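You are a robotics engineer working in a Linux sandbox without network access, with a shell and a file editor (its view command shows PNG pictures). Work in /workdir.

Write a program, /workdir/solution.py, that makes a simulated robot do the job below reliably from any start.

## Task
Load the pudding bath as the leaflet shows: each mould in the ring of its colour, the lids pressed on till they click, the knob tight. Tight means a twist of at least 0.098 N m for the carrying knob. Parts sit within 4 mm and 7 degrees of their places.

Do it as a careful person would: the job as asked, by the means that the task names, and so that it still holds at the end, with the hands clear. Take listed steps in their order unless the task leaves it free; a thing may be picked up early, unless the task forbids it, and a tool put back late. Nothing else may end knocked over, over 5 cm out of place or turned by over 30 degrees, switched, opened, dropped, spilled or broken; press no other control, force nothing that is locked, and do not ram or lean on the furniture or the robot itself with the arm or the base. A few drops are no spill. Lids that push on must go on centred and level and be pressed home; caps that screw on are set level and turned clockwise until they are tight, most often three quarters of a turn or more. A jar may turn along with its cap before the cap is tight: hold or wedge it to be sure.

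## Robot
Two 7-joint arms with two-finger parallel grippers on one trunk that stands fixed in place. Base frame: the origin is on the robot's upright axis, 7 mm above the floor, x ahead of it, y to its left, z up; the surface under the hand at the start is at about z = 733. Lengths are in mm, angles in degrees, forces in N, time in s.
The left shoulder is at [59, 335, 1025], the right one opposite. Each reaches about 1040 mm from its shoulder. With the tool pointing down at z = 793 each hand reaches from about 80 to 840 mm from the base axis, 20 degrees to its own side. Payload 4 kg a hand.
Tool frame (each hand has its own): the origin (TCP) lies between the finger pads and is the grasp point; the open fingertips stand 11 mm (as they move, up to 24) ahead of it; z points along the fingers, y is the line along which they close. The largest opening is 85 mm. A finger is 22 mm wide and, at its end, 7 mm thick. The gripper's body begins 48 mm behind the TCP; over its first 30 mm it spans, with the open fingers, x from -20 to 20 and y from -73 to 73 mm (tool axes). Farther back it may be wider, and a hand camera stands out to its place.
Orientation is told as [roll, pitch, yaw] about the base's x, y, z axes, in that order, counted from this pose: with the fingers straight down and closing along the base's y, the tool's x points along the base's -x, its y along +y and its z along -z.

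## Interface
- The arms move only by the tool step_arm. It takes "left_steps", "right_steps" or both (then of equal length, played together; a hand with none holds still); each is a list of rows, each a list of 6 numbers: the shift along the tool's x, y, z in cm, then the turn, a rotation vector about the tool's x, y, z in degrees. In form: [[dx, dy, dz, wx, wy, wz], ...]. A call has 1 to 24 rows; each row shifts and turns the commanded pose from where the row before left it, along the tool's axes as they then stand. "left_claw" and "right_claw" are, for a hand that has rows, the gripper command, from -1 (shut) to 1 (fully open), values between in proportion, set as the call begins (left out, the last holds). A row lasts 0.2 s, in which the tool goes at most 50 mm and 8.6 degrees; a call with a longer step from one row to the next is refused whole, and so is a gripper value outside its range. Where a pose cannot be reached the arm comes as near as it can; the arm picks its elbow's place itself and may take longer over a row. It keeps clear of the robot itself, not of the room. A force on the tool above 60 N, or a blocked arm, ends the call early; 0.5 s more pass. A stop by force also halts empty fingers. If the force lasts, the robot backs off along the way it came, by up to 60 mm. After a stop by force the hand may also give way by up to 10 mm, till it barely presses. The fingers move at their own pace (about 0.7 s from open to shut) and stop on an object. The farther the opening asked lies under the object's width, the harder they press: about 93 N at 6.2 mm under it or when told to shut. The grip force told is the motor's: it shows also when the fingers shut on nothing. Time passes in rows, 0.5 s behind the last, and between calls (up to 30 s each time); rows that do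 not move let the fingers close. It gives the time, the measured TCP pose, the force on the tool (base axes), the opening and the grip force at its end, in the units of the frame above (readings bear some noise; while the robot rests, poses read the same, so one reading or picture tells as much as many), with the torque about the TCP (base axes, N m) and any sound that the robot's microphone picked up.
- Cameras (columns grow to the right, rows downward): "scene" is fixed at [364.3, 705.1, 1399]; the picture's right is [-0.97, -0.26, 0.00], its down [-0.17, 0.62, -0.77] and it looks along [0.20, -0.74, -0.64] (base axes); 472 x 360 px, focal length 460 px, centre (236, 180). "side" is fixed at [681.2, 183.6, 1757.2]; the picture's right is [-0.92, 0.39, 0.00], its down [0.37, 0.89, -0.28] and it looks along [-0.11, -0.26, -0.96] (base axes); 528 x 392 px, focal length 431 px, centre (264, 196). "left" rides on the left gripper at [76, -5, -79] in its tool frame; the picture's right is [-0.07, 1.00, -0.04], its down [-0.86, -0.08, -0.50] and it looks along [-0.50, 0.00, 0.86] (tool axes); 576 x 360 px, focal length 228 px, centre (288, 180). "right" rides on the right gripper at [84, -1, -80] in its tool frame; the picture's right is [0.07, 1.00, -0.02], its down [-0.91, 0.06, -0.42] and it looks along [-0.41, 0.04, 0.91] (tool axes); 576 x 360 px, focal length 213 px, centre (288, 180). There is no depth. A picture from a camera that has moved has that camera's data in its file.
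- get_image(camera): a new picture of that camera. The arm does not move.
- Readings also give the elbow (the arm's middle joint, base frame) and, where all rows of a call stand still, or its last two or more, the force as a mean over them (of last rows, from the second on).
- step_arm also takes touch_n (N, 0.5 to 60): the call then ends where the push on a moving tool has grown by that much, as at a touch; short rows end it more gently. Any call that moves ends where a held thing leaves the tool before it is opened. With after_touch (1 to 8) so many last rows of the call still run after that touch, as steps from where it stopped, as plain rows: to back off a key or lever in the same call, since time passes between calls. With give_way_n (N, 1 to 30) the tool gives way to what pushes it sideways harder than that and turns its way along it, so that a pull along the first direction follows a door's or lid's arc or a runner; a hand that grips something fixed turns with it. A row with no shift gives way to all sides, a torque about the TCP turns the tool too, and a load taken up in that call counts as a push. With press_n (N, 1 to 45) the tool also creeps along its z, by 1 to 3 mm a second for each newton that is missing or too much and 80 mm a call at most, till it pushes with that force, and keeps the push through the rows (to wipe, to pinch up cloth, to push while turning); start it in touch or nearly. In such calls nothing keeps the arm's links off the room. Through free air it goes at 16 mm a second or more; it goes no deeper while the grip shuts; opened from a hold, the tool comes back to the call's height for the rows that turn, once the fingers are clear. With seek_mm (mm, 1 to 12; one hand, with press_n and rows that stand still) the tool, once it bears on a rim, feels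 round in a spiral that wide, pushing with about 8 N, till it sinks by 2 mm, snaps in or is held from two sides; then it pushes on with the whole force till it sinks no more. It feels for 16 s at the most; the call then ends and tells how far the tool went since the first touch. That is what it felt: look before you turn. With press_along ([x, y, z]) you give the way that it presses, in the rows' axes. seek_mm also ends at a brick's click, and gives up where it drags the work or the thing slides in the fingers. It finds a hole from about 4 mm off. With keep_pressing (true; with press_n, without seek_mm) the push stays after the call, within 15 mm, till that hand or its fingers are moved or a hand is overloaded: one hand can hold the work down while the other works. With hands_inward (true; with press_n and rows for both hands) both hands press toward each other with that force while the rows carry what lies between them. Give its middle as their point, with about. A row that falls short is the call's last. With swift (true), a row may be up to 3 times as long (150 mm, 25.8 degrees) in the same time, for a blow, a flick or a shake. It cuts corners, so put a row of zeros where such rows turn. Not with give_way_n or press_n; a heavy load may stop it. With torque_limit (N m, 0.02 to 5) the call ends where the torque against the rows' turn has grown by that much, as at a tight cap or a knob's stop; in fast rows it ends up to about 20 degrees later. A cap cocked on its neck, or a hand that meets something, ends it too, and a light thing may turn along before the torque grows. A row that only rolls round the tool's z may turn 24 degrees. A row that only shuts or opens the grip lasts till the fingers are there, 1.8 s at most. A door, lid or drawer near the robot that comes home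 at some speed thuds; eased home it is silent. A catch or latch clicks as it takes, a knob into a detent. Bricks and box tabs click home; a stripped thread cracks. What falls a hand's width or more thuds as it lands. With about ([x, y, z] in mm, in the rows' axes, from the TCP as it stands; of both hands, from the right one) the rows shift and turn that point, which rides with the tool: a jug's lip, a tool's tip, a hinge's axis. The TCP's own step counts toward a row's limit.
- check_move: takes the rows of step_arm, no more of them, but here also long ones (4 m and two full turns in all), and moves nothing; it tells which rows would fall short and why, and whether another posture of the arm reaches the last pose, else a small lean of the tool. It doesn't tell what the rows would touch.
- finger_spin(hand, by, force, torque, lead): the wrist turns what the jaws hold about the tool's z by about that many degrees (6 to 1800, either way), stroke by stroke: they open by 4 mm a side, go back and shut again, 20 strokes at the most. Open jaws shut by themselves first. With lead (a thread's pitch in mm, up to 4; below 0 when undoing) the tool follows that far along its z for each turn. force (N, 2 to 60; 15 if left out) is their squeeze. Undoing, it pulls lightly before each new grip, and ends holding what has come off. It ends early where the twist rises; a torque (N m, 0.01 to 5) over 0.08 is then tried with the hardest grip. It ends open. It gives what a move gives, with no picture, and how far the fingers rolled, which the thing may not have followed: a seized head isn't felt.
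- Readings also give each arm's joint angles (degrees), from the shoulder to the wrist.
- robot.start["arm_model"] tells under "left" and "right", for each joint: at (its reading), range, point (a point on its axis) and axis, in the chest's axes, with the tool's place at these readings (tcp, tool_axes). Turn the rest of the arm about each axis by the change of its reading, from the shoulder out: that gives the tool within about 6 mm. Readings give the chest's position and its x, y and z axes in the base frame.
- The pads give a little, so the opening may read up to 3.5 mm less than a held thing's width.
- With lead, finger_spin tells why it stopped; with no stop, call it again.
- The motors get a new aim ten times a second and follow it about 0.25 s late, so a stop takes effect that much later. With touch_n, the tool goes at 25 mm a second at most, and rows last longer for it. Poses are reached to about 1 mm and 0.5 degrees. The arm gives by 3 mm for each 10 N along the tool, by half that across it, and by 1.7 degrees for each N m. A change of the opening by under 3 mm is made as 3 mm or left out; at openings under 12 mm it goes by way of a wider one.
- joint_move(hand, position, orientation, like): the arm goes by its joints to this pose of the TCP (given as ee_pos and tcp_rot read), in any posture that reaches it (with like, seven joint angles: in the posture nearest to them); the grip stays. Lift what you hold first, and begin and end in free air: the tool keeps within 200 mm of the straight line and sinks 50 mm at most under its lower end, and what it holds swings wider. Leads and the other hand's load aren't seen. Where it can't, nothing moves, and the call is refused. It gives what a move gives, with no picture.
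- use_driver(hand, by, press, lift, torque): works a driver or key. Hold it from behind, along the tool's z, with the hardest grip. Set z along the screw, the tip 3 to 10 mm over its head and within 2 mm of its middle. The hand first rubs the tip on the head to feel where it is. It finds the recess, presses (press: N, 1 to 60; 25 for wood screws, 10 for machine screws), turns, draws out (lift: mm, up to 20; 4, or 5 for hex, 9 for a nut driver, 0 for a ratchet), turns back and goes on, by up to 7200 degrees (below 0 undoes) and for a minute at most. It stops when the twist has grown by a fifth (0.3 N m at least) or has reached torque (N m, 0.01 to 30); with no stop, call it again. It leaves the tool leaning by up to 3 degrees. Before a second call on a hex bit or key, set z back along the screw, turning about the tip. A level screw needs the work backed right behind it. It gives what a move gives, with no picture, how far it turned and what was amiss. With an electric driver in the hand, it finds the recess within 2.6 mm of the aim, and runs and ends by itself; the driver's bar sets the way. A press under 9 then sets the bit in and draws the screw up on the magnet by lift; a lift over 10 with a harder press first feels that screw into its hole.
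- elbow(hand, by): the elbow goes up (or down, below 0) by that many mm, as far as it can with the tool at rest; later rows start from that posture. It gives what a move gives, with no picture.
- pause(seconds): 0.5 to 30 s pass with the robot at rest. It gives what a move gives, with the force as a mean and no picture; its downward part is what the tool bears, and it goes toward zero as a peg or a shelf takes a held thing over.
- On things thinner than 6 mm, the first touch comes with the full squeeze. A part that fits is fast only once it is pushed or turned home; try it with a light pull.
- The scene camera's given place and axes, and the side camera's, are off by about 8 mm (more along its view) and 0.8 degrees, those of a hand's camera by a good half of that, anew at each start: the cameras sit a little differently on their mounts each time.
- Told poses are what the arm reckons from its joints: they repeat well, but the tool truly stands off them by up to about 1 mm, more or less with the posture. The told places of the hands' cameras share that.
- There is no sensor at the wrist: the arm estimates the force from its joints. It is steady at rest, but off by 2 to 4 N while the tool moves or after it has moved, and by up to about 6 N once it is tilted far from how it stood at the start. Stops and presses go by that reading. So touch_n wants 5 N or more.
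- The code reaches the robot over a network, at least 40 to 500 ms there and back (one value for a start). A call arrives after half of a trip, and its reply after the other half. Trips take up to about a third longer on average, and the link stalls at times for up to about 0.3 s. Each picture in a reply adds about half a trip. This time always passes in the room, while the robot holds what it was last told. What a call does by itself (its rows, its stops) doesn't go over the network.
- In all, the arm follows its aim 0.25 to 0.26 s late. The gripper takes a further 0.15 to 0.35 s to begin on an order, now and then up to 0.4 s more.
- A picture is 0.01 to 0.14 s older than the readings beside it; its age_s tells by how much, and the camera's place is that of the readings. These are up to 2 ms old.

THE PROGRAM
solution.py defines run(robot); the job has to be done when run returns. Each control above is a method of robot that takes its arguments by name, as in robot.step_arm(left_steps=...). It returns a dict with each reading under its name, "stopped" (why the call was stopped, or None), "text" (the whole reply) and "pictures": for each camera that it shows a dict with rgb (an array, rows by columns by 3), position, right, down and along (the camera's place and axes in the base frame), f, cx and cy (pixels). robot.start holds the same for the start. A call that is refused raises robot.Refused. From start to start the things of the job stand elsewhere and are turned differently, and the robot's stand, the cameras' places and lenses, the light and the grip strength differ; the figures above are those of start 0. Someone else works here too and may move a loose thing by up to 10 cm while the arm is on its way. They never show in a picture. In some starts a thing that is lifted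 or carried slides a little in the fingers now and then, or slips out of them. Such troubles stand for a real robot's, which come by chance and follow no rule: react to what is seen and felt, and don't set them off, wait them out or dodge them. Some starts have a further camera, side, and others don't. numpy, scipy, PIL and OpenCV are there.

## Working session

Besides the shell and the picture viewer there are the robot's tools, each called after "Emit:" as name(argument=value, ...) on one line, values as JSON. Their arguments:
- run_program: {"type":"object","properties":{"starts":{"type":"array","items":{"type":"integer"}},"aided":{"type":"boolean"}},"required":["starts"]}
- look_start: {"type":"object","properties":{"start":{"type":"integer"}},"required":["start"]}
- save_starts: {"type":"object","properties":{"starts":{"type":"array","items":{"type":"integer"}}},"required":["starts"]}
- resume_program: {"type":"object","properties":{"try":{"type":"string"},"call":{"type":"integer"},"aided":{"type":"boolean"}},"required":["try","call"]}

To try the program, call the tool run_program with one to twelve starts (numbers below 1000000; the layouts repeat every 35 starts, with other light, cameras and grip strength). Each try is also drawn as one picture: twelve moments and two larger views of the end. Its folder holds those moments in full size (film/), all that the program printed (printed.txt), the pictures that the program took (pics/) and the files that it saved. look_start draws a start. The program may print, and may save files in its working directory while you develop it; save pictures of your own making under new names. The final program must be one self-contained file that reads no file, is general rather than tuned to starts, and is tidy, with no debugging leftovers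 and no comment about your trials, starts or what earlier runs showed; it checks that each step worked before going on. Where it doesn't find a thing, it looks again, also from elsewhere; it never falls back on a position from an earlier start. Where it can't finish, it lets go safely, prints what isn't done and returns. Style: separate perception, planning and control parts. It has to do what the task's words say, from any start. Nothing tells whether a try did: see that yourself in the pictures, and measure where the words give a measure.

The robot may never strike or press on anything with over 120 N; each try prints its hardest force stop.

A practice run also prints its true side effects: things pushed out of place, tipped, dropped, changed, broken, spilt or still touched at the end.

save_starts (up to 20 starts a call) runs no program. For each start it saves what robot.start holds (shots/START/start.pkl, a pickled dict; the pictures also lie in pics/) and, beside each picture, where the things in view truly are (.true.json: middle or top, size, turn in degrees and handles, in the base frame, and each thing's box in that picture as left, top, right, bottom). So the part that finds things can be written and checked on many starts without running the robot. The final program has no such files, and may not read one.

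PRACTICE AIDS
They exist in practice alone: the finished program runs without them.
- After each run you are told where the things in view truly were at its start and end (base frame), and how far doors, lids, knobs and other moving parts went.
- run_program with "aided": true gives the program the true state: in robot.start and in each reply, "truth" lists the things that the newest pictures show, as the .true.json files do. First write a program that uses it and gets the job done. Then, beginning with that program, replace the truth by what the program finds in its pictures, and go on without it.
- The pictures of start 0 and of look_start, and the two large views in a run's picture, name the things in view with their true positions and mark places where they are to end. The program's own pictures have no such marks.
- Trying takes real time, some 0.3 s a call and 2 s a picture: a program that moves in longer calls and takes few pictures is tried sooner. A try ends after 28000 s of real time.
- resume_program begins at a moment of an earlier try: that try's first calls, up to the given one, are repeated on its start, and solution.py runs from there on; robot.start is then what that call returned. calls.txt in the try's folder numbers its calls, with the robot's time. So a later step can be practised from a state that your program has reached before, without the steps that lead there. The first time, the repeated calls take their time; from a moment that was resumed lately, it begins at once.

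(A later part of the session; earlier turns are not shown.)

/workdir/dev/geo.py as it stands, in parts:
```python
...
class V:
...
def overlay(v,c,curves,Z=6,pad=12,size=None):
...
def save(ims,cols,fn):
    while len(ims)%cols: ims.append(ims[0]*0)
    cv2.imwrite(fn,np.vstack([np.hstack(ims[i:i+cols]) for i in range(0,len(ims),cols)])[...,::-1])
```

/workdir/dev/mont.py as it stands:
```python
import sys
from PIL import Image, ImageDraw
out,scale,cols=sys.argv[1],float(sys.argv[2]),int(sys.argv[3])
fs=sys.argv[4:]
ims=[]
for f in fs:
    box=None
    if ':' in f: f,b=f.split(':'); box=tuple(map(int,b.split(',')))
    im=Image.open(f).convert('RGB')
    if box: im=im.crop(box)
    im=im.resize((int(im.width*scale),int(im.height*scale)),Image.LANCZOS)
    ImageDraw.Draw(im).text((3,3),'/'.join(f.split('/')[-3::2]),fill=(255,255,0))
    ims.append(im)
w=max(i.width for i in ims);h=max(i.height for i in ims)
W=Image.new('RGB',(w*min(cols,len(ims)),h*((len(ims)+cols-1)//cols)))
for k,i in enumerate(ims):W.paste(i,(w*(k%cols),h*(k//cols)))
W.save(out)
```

View /workdir/dev/a.png

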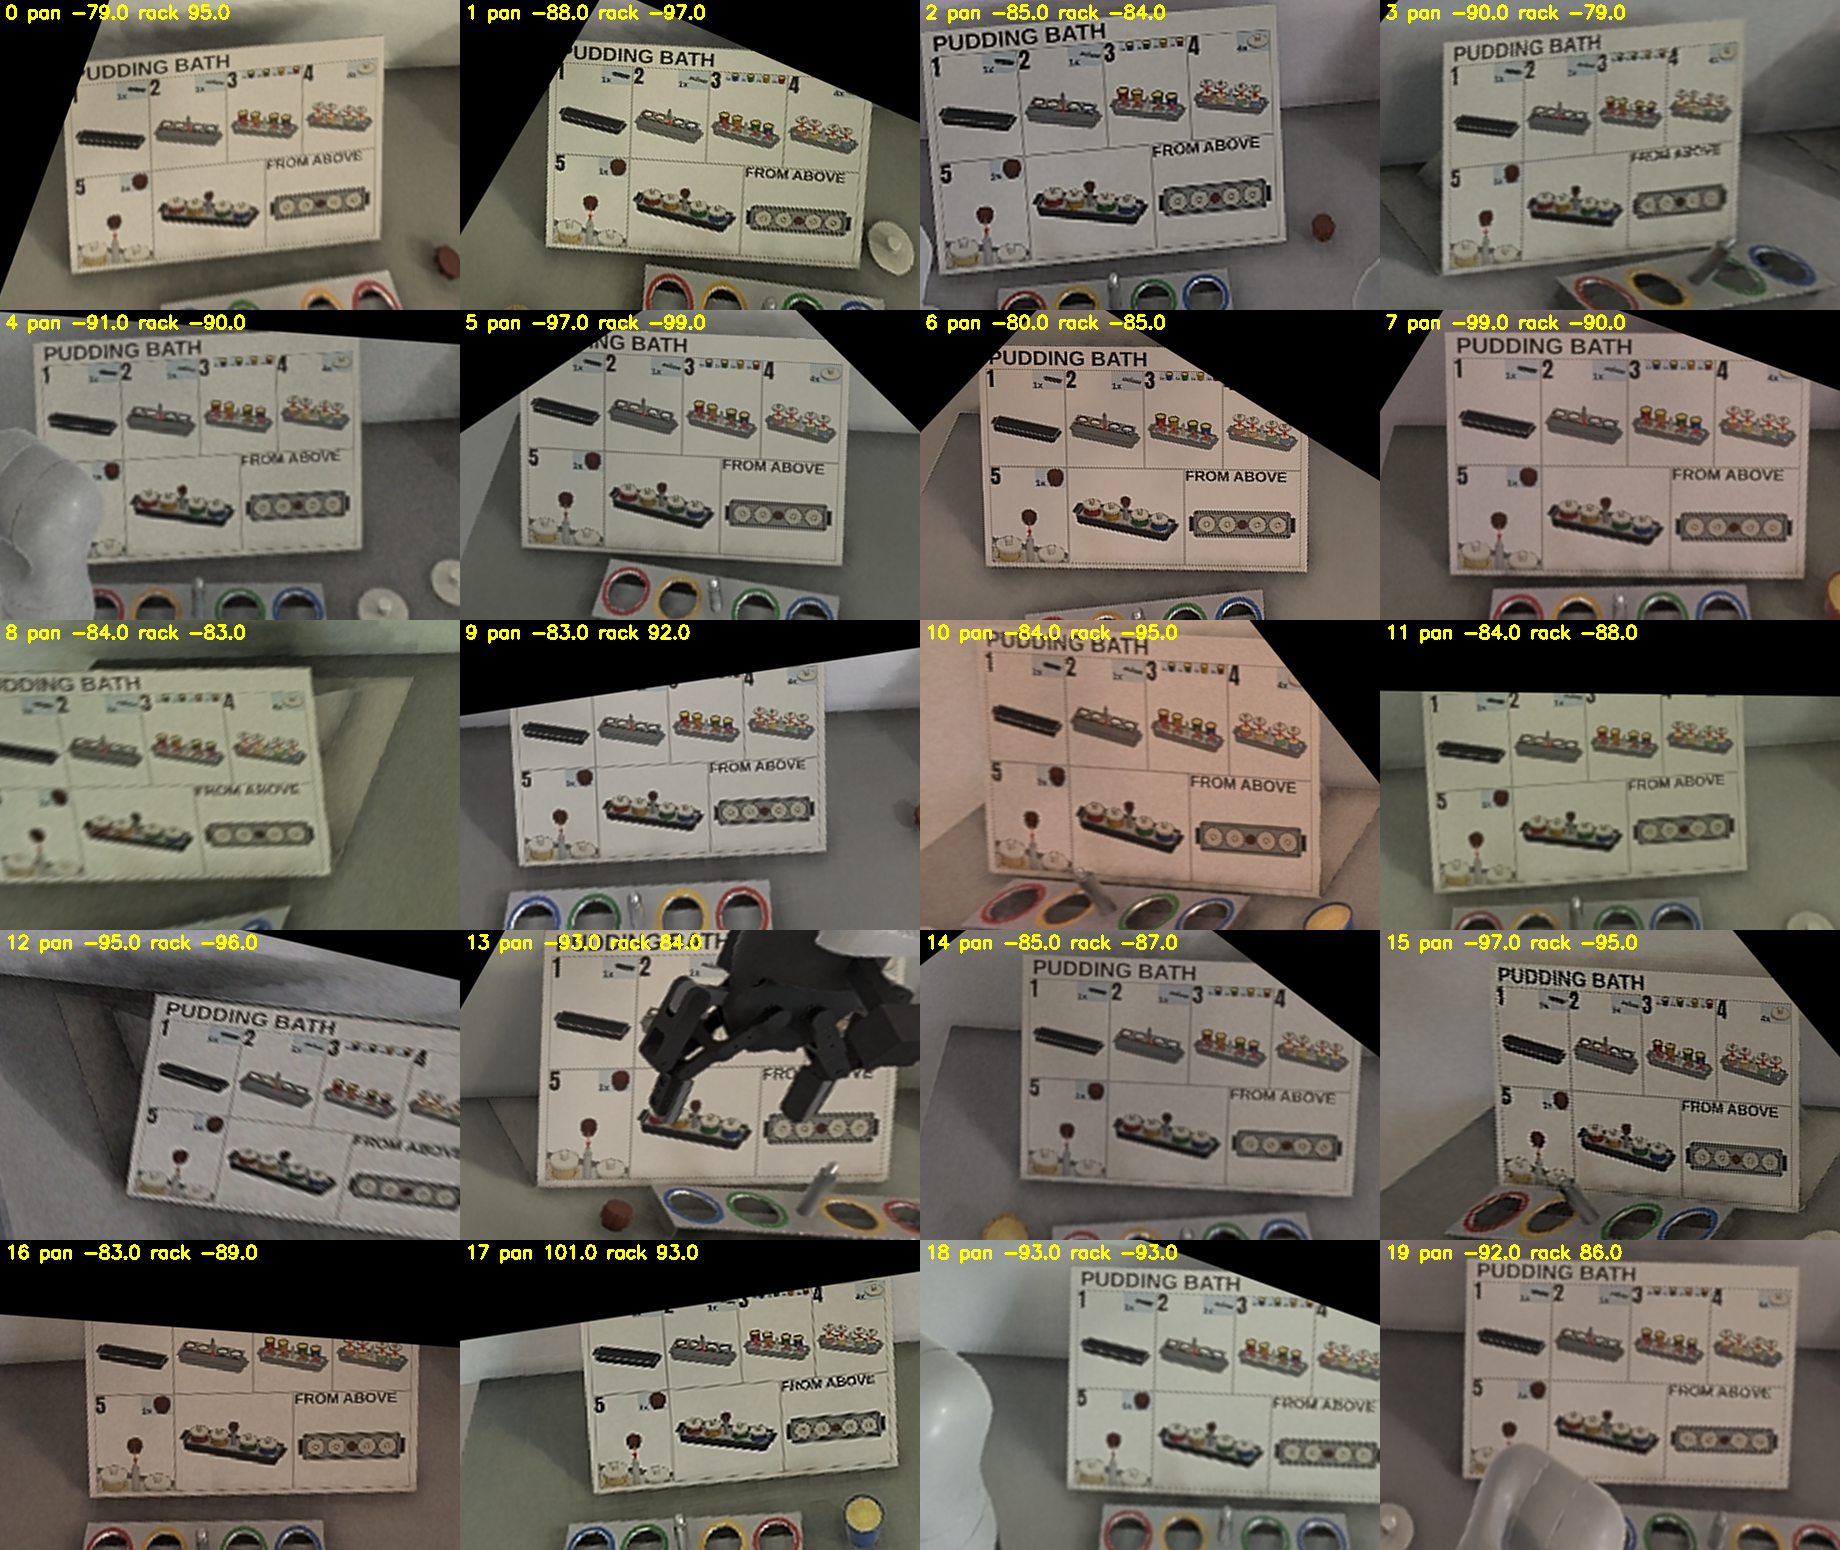

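```bash
cd /workdir/dev; cat > g4.py <<'E'
from geo import *
np.set_printoptions(suppress=True,linewidth=200)
Vs=[V(*v) for v in pickle.load(open('../runs/004_start0/views.pkl','rb'))]
xl,xr=np.load('cal0.npy')
def rr(x,a,b,r,z):
    pts=[]
    for sx,sy,a0 in((1,1,0),(-1,1,90),(-1,-1,180),(1,-1,270)):
        t=np.radians(a0+np.linspace(0,90,5));pts.append(np.c_[sx*(a-r)+r*np.cos(t),sy*(b-r)+r*np.sin(t)])
    out=[]
    for i in range(4):
        out.append(pts[i]);out.append(np.linspace(pts[i][-1],pts[(i+1)%4][0],30 if i%2==0 else 10)[1:-1])
    P=np.concatenate(out);c,s=np.cos(np.radians(x[2])),np.sin(np.radians(x[2]))
    return np.c_[P@np.array([[c,s],[-s,c]])+x[:2],np.full(len(P),z)]
x=np.array([628,10,-78.7])
ims=[]
for i in (6,1,2,8,23+1,23+7):
    v=Vs[i];c=(xl if v.h=='left' else xr)[7:]
    im=overlay(v,c,[rr(x,151.5,44,9,769.5),rr(x,149,41,9,733),rr(x,165,24,1,768)[[*range(5),*range(33,51),*range(79,92)]]],size=(950,620),pad=5)
    ims.append((255*(im/255)**.7).astype(np.uint8))
save(ims,2,'a.png')
E
python3 g4.py; cd ..; python3 dev/mont.py dev/b.png 3 3 shots/5/pics/000_scene.png:150,0,330,200 shots/7/pics/000_scene.png:40,0,220,200 shots/1/pics/000_scene.png:150,30,330,230
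```

```text
(no output)
```

View /workdir/dev/a.png

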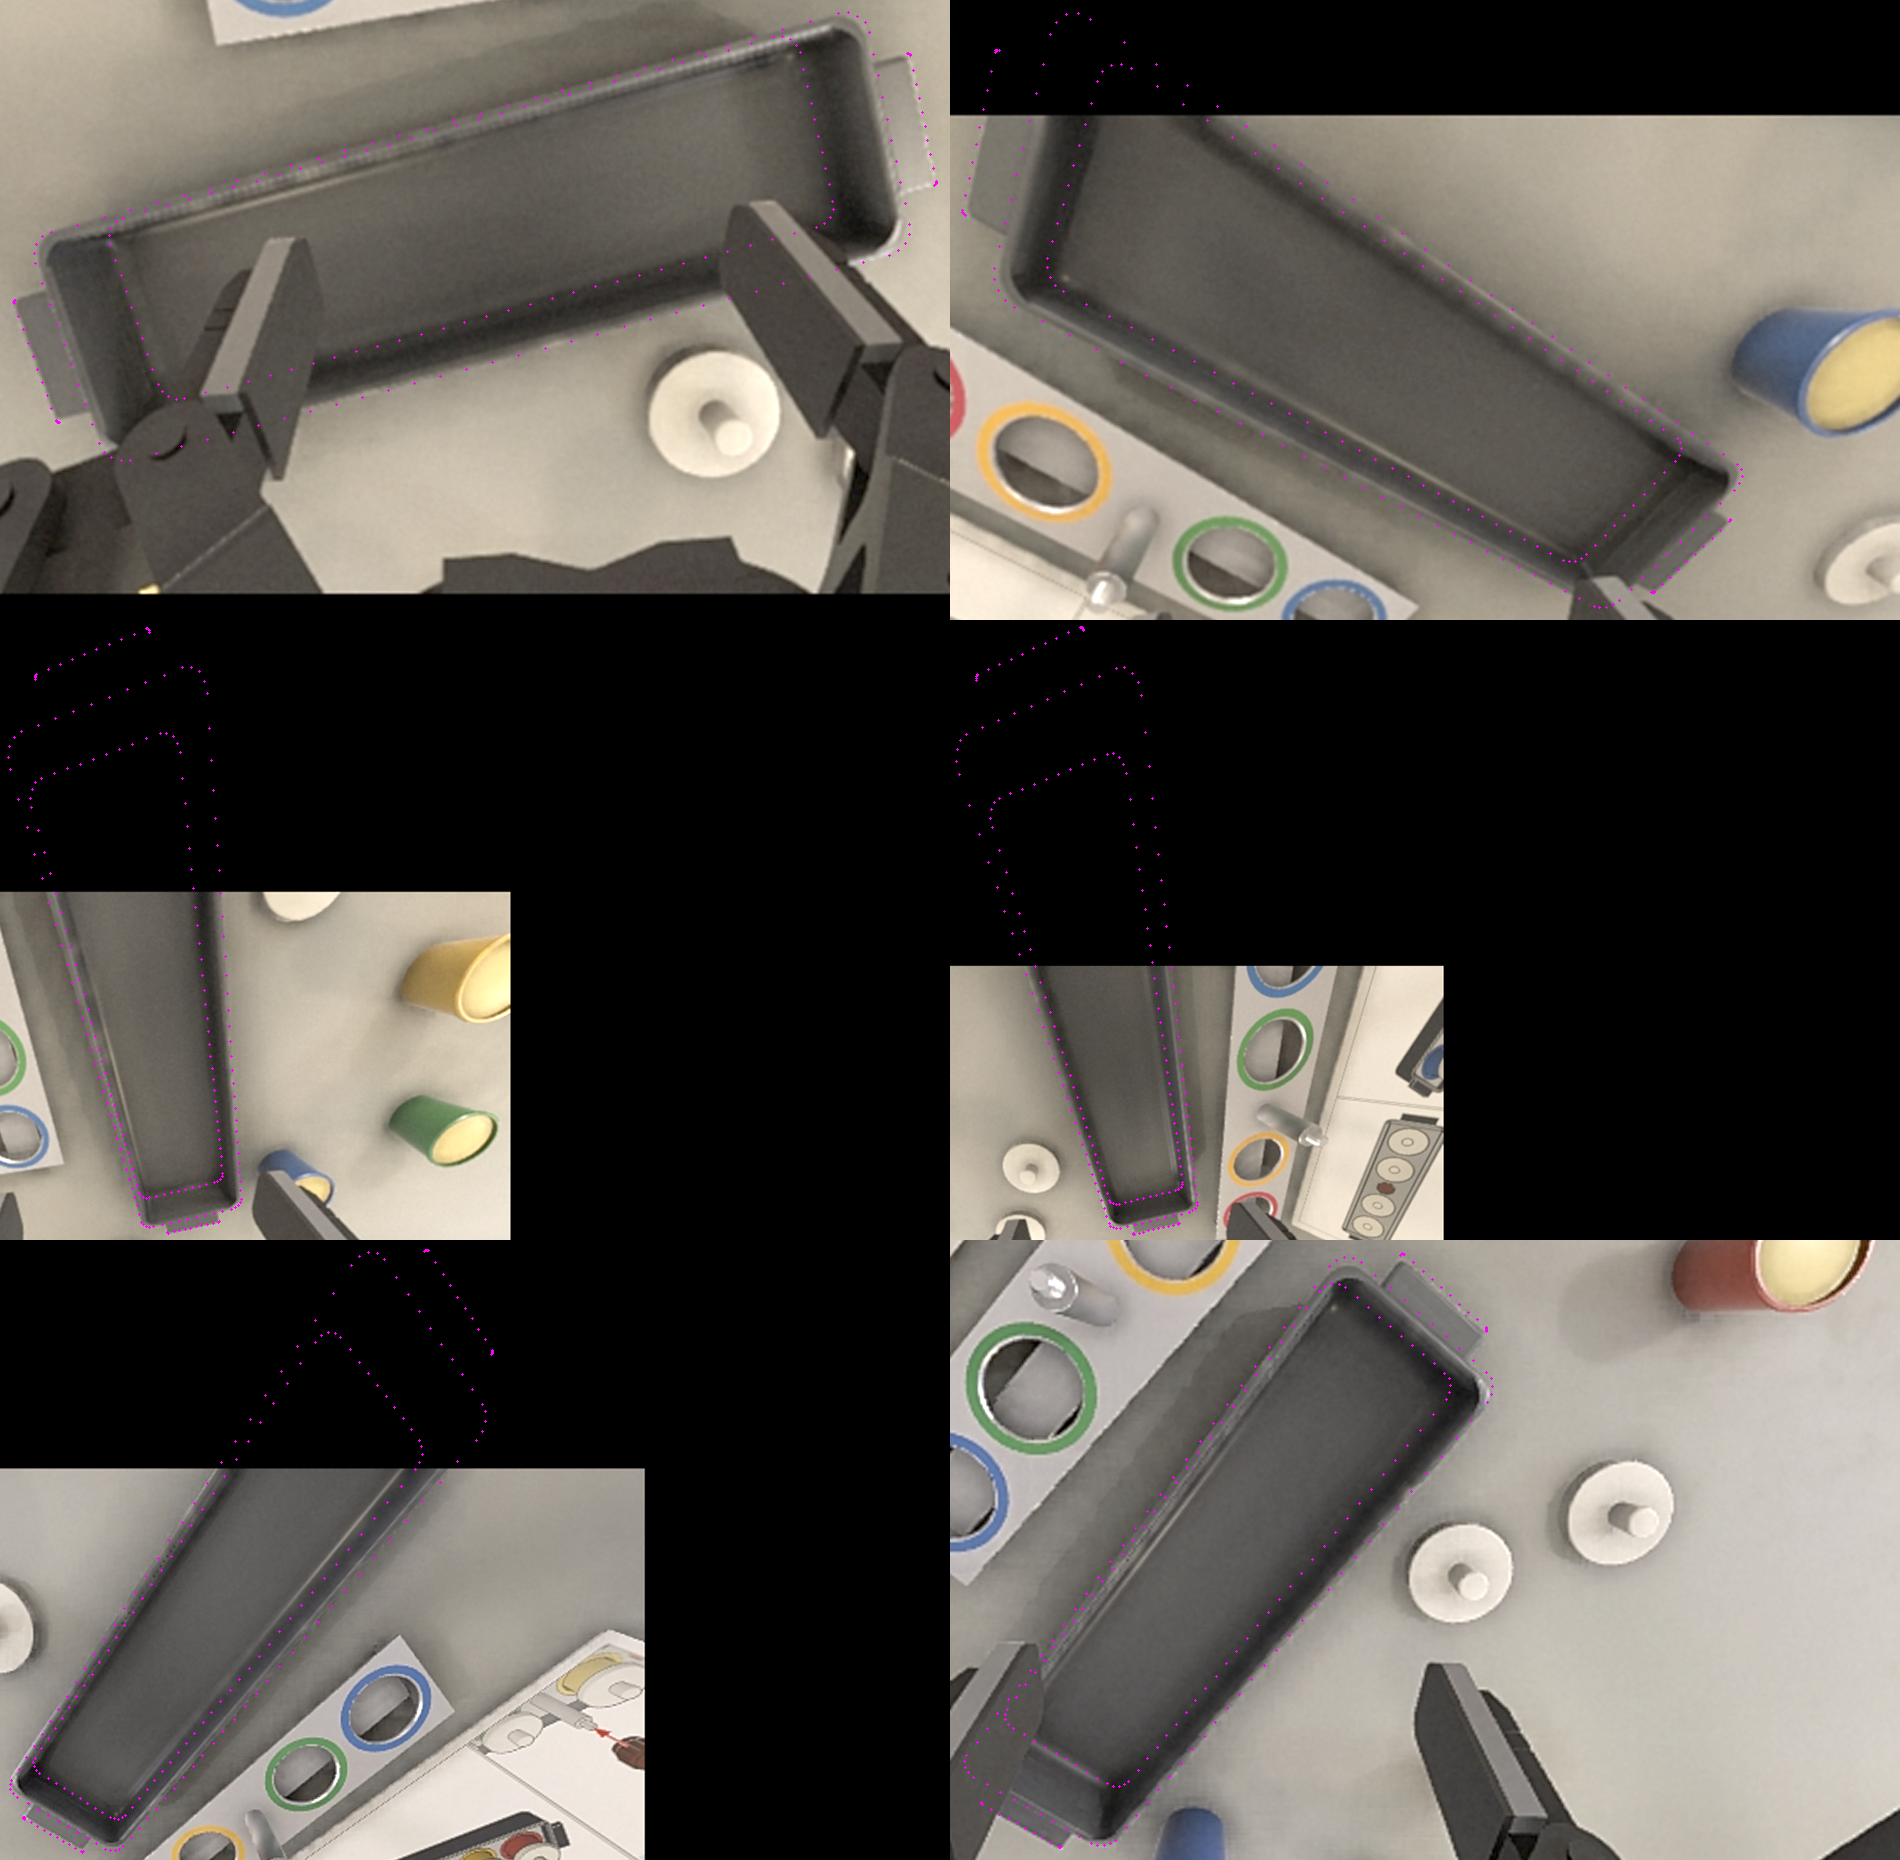

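View /workdir/dev/b.png

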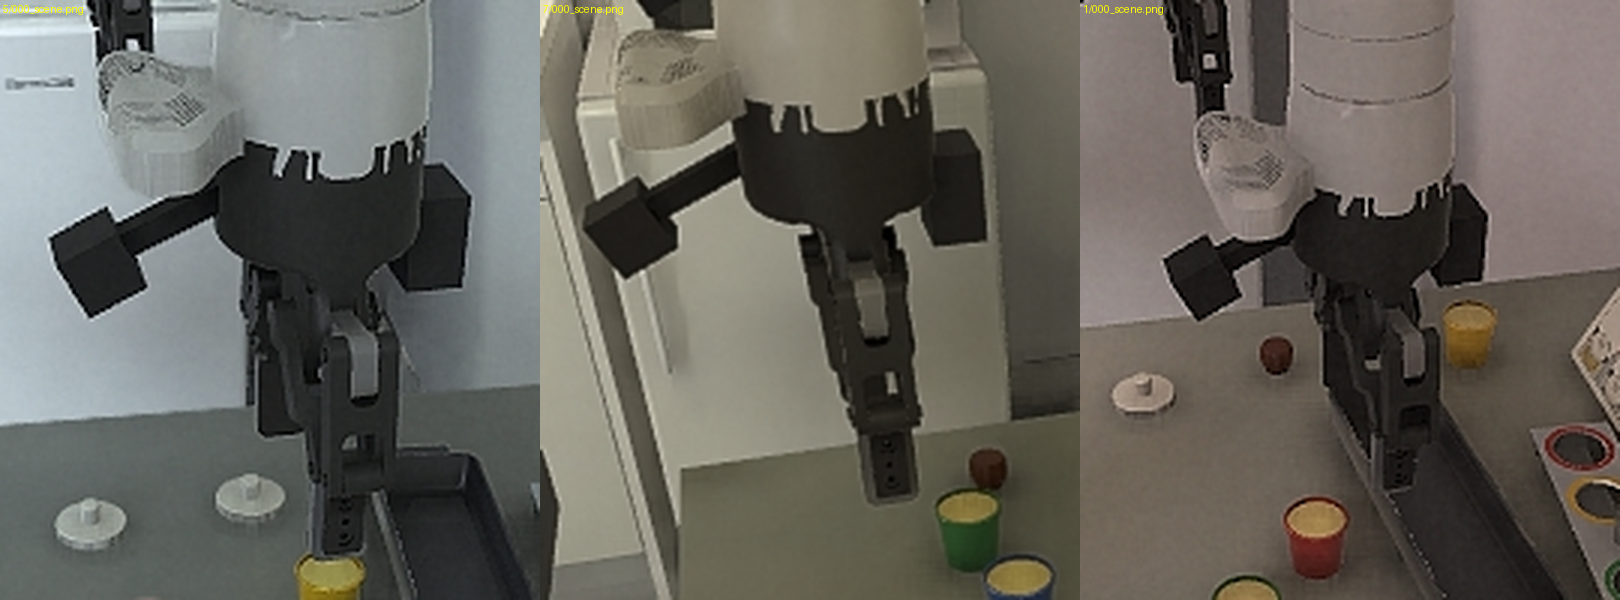

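```bash
cd /workdir && ls && ls dev runs && cat dev/base0.py && cat dev/geo.py && cat dev/mont.py
```

```text
dev
pics
runs
shots
solution.py
start0
dev:
a.png
b.png
base0.py
cal0.npy
g1.py
g2.py
g3.py
g4.py
geo.py
mont.py
summ.py
summ.txt

runs:
002_start0
004_start0
005_start0
006_start0
007_start0
008_start0
009_start0
010_start0
import numpy as np, pickle
from scipy.spatial.transform import Rotation as Rot
R0=np.diag([-1.,1,-1])
def rmat(rpy): return Rot.from_euler('xyz',rpy,degrees=True).as_matrix()@R0
class Arm:
    def __init__(s,robot,h):
        s.r=robot; s.h=h; s.last=robot.start
    @property
    def p(s): return np.array(s.last[s.h+'_ee_pos'])
    @property
    def R(s): return rmat(s.last[s.h+'_tcp_rot'])
    def rows(s,p,R,step=40,rstep=8,p0=None,Ra=None):
        p0=s.p if p0 is None else p0; Ra=s.R if Ra is None else Ra
        rv=Rot.from_matrix(Ra.T@R).as_rotvec(degrees=True)
        n=int(max(1,np.ceil(np.linalg.norm(p-p0)/step),np.ceil(np.linalg.norm(rv)/rstep)))
        out=[];Rc=Ra
        for i in range(n):
            out.append(list(map(float,np.r_[Rc.T@(p-p0)/n/10,rv/n])))
            Rc=Rc@Rot.from_rotvec(rv/n,degrees=True).as_matrix()
        return out
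    def step(s,rows,claw=None,**k):
        for i in range(0,len(rows),24):
            a={s.h+'_steps':rows[i:i+24]}
            if claw is not None:a[s.h+'_claw']=claw
            s.last=s.r.step_arm(**a,**k)
            if s.last['stopped']:break
        s.show()
        return s.last
    def show(s):
        l=s.last;h=s.h
        print('  ',h,'t',l['t'],l[h+'_ee_pos'],l[h+'_tcp_rot'],'F',l[h+'_ft_force'],'M',l[h+'_moment'],'gap',l[h+'_finger_gap'],l[h+'_grasp_force'],[x for x in l['text'].split('\n') if not x.startswith(('left_','right_','chest','t:')) and 'joints allow' not in x])
    def go(s,p,rpy=None,claw=None,step=40,**k):
        R=s.R if rpy is None else rmat(rpy)
        print('go',np.round(p,1),rpy,claw,k)
        return s.step(s.rows(np.array(p,float),R,step),claw,**k)
    def pic(s):
        return s.r.get_image(camera=s.h)
def ori(yaw,tilt=0):
    # tilt>0: the fingers lean toward the camera's side (camera rises)
    return Rot.from_euler('z',yaw,degrees=True).as_matrix()@R0@Rot.from_euler('y',tilt,degrees=True).as_matrix()
def goy(A,p,yaw,tilt=0,claw=None,step=40,settle=2,**k):
    p=np.array(p,float); p0=A.p; Ra=A.R
    y0=np.degrees(np.arctan2(-Ra[0,1],Ra[1,1])); c=150 if A.h=='left' else -150
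    y0=(y0-c+180)%360-180+c
    t0=np.degrees(np.arcsin(Ra[2,0]))
    n=int(max(1,np.ceil(np.linalg.norm(p-p0)/step),np.ceil(np.hypot(yaw-y0,tilt-t0)/7.8)))
    rows=[];Rc=Ra
    for i in range(1,n+1):
        Rn=ori(y0+(yaw-y0)*i/n,t0+(tilt-t0)*i/n)
        rows.append(list(map(float,np.r_[Rc.T@(p-p0)/n/10,Rot.from_matrix(Rc.T@Rn).as_rotvec(degrees=True)])));Rc=Rn
    print('goy',np.round(p,1),yaw,tilt,claw,k)
    return A.step(rows+[[0.]*6]*settle,claw,**k)
def cl(g): return float(np.clip(g/42.5-1,-1,1))
Z=[[0.]*6]
def T(last,name):
    return [t for t in last['truth'] if t['name']==name]
def pt(last,*names):
    for t in last['truth']:
        if any(n in t['name'] for n in names): print('     TRUE',t['name'],t['centre'],t['yaw'],t['tilt'],t['foot_top_z'],{a:b for a,b in t.items() if a not in('name','centre','size','yaw','tilt','foot_top_z','box')} or '')
VV=[]
def pic(A):
    r=A.pic(); VV.append((A.h,r['pictures'][A.h],{k:v for k,v in A.last.items() if k!='pictures'})); pickle.dump(VV,open('views.pkl','wb')); return r
_log=open('log.txt','w')
def print(*a):
    t=' '.join(map(str,a)).replace(' None {}','').replace(' stop None','').replace("; the commanded pose now lies on the row's line, as far along as the tool got",'')
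    _log.write(t+'\n');_log.flush()
import numpy as np, pickle, cv2
from scipy.spatial.transform import Rotation as Rot
from scipy.optimize import least_squares
from scipy.ndimage import map_coordinates
R0=np.diag([-1.,1,-1])
def rmat(rpy): return Rot.from_euler('xyz',rpy,degrees=True).as_matrix()@R0
class V:
    def __init__(s,h,pic,rd):
        s.h=h;s.rgb=pic['rgb'];s.p0=np.array(pic['position']);A=np.array([pic['right'],pic['down'],pic['along']]).T
        u,_,vt=np.linalg.svd(A);s.A0=u@vt;s.f=pic['f'];s.c=np.array([pic['cx'],pic['cy']])-.5;s.rd=rd
        s.tp=np.array(rd[h+'_ee_pos']);s.tR=rmat(rd[h+'_tcp_rot'])
        s.im=s.rgb.astype(np.float32)
    def proj(s,P,c):
        A=s.A0@Rot.from_rotvec(c[3:6],degrees=True).as_matrix();p=s.p0+s.A0@c[:3]
        q=(P-p)@A;x=q[...,:2]/q[...,2:]
        if len(c)>6: x=x*(1+c[6]/100+c[7]/100*(x**2).sum(-1,keepdims=True))
        return x*s.f+s.c+(c[8:10] if len(c)>8 else 0)
    def ray(s,uv,c):
        A=s.A0@Rot.from_rotvec(c[3:6],degrees=True).as_matrix();p=s.p0+s.A0@c[:3]
        uv=np.asarray(uv,float)
        return p,np.concatenate([(uv-s.c)/s.f,np.ones(uv.shape[:-1]+(1,))],-1)@A.T
    def back(s,uv,z,c):
        p,d=s.ray(uv,c);return p+d*((z-p[2])/d[...,2:])
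    def samp(s,uv):
        return np.stack([map_coordinates(s.im[...,k],[uv[...,1],uv[...,0]],order=1,cval=np.nan) for k in range(3)],-1)
def circ(c,r,n=48):
    a=np.arange(n)*2*np.pi/n
    return np.asarray(c)+r*np.c_[np.cos(a),np.sin(a),0*a]
def normals(uv):
    t=np.roll(uv,-1,0)-np.roll(uv,1,0);n=np.c_[t[:,1],-t[:,0]];n/=np.linalg.norm(n,axis=1,keepdims=True)
    if (n*(uv-uv.mean(0))).sum()<0:n=-n
    return n
W=np.array([[1,-1,0],[.5,.5,-1],[-.5,1,-.5],[-1,0,1.]])
def rings(x):
    d=np.array([np.cos(np.radians(x[3])),np.sin(np.radians(x[3])),0])
    return [circ(x[:3]+d*o,x[6]) for o in (-x[5],-x[4],x[4],x[5])]
def edges(v,uv,n,w,wt,thr=12):
    t=np.arange(-w-1,w+1.01,.25)
    S=v.samp(uv[:,None]+t[None,:,None]*n[:,None])@wt
    g=S[:,:-8]-S[:,8:];ok=np.isfinite(g).all(1);g=np.nan_to_num(g)
    i=g.argmax(1);m=g.max(1);ok&=(m>thr)
    ww=np.clip(g-.7*m[:,None],0,None)*(abs(np.arange(g.shape[1])-i[:,None])<6);tt=(ww*t[4:-4]).sum(1)/(ww.sum(1)+1e-9)
    return ok,uv+n*tt[:,None]
def calib(use,x0):
  x=np.r_[x0,np.zeros(6)]
  for w in (10,6,3,2,2):
    obs=[]
    for v in use:
        for k,P in enumerate(rings(x)):
            uv=v.proj(P,x[7:]);n=normals(uv);ok,e=edges(v,uv,n,w,W[k]);obs.append((v,k,ok,e,n))
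    def res(x):
        Rg=rings(x)
        return np.concatenate([((v.proj(Rg[k],x[7:])-e)*n).sum(1)[ok] for v,k,ok,e,n in obs])
    r=least_squares(res,x,loss='cauchy',f_scale=max(.3,w/6));x=r.x
  print(len(r.fun),np.median(abs(r.fun)).round(3),x.round(2))
  return x
def overlay(v,c,curves,Z=6,pad=12,size=None):
    uvs=[v.proj(P,c) for P in curves];a=np.concatenate(uvs)
    lo=np.floor(a.min(0)-pad).astype(int);hi=np.ceil(a.max(0)+pad).astype(int)
    if size: Z=min(size[0]/(hi-lo)[0],size[1]/(hi-lo)[1])
    M=np.array([[Z,0,-lo[0]*Z],[0,Z,-lo[1]*Z]],float)
    im=cv2.warpAffine(v.rgb,M,size or tuple(((hi-lo)*Z).astype(int)),flags=cv2.INTER_CUBIC)
    im=np.clip(im*(235/np.percentile(im,99.5)),0,255).astype(np.uint8)
    for uv in uvs:
        for q in (uv-lo)*Z: cv2.circle(im,(int(round(q[0])),int(round(q[1]))),1,(255,0,255),-1)
    return im
def save(ims,cols,fn):
    while len(ims)%cols: ims.append(ims[0]*0)
    cv2.imwrite(fn,np.vstack([np.hstack(ims[i:i+cols]) for i in range(0,len(ims),cols)])[...,::-1])
import sys
from PIL import Image, ImageDraw
out,scale,cols=sys.argv[1],float(sys.argv[2]),int(sys.argv[3])
fs=sys.argv[4:]
ims=[]
for f in fs:
    box=None
    if ':' in f: f,b=f.split(':'); box=tuple(map(int,b.split(',')))
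    im=Image.open(f).convert('RGB')
    if box: im=im.crop(box)
    im=im.resize((int(im.width*scale),int(im.height*scale)),Image.LANCZOS)
    ImageDraw.Draw(im).text((3,3),'/'.join(f.split('/')[-3::2]),fill=(255,255,0))
    ims.append(im)
w=max(i.width for i in ims);h=max(i.height for i in ims)
W=Image.new('RGB',(w*min(cols,len(ims)),h*((len(ims)+cols-1)//cols)))
for k,i in enumerate(ims):W.paste(i,(w*(k%cols),h*(k//cols)))
W.save(out)
```

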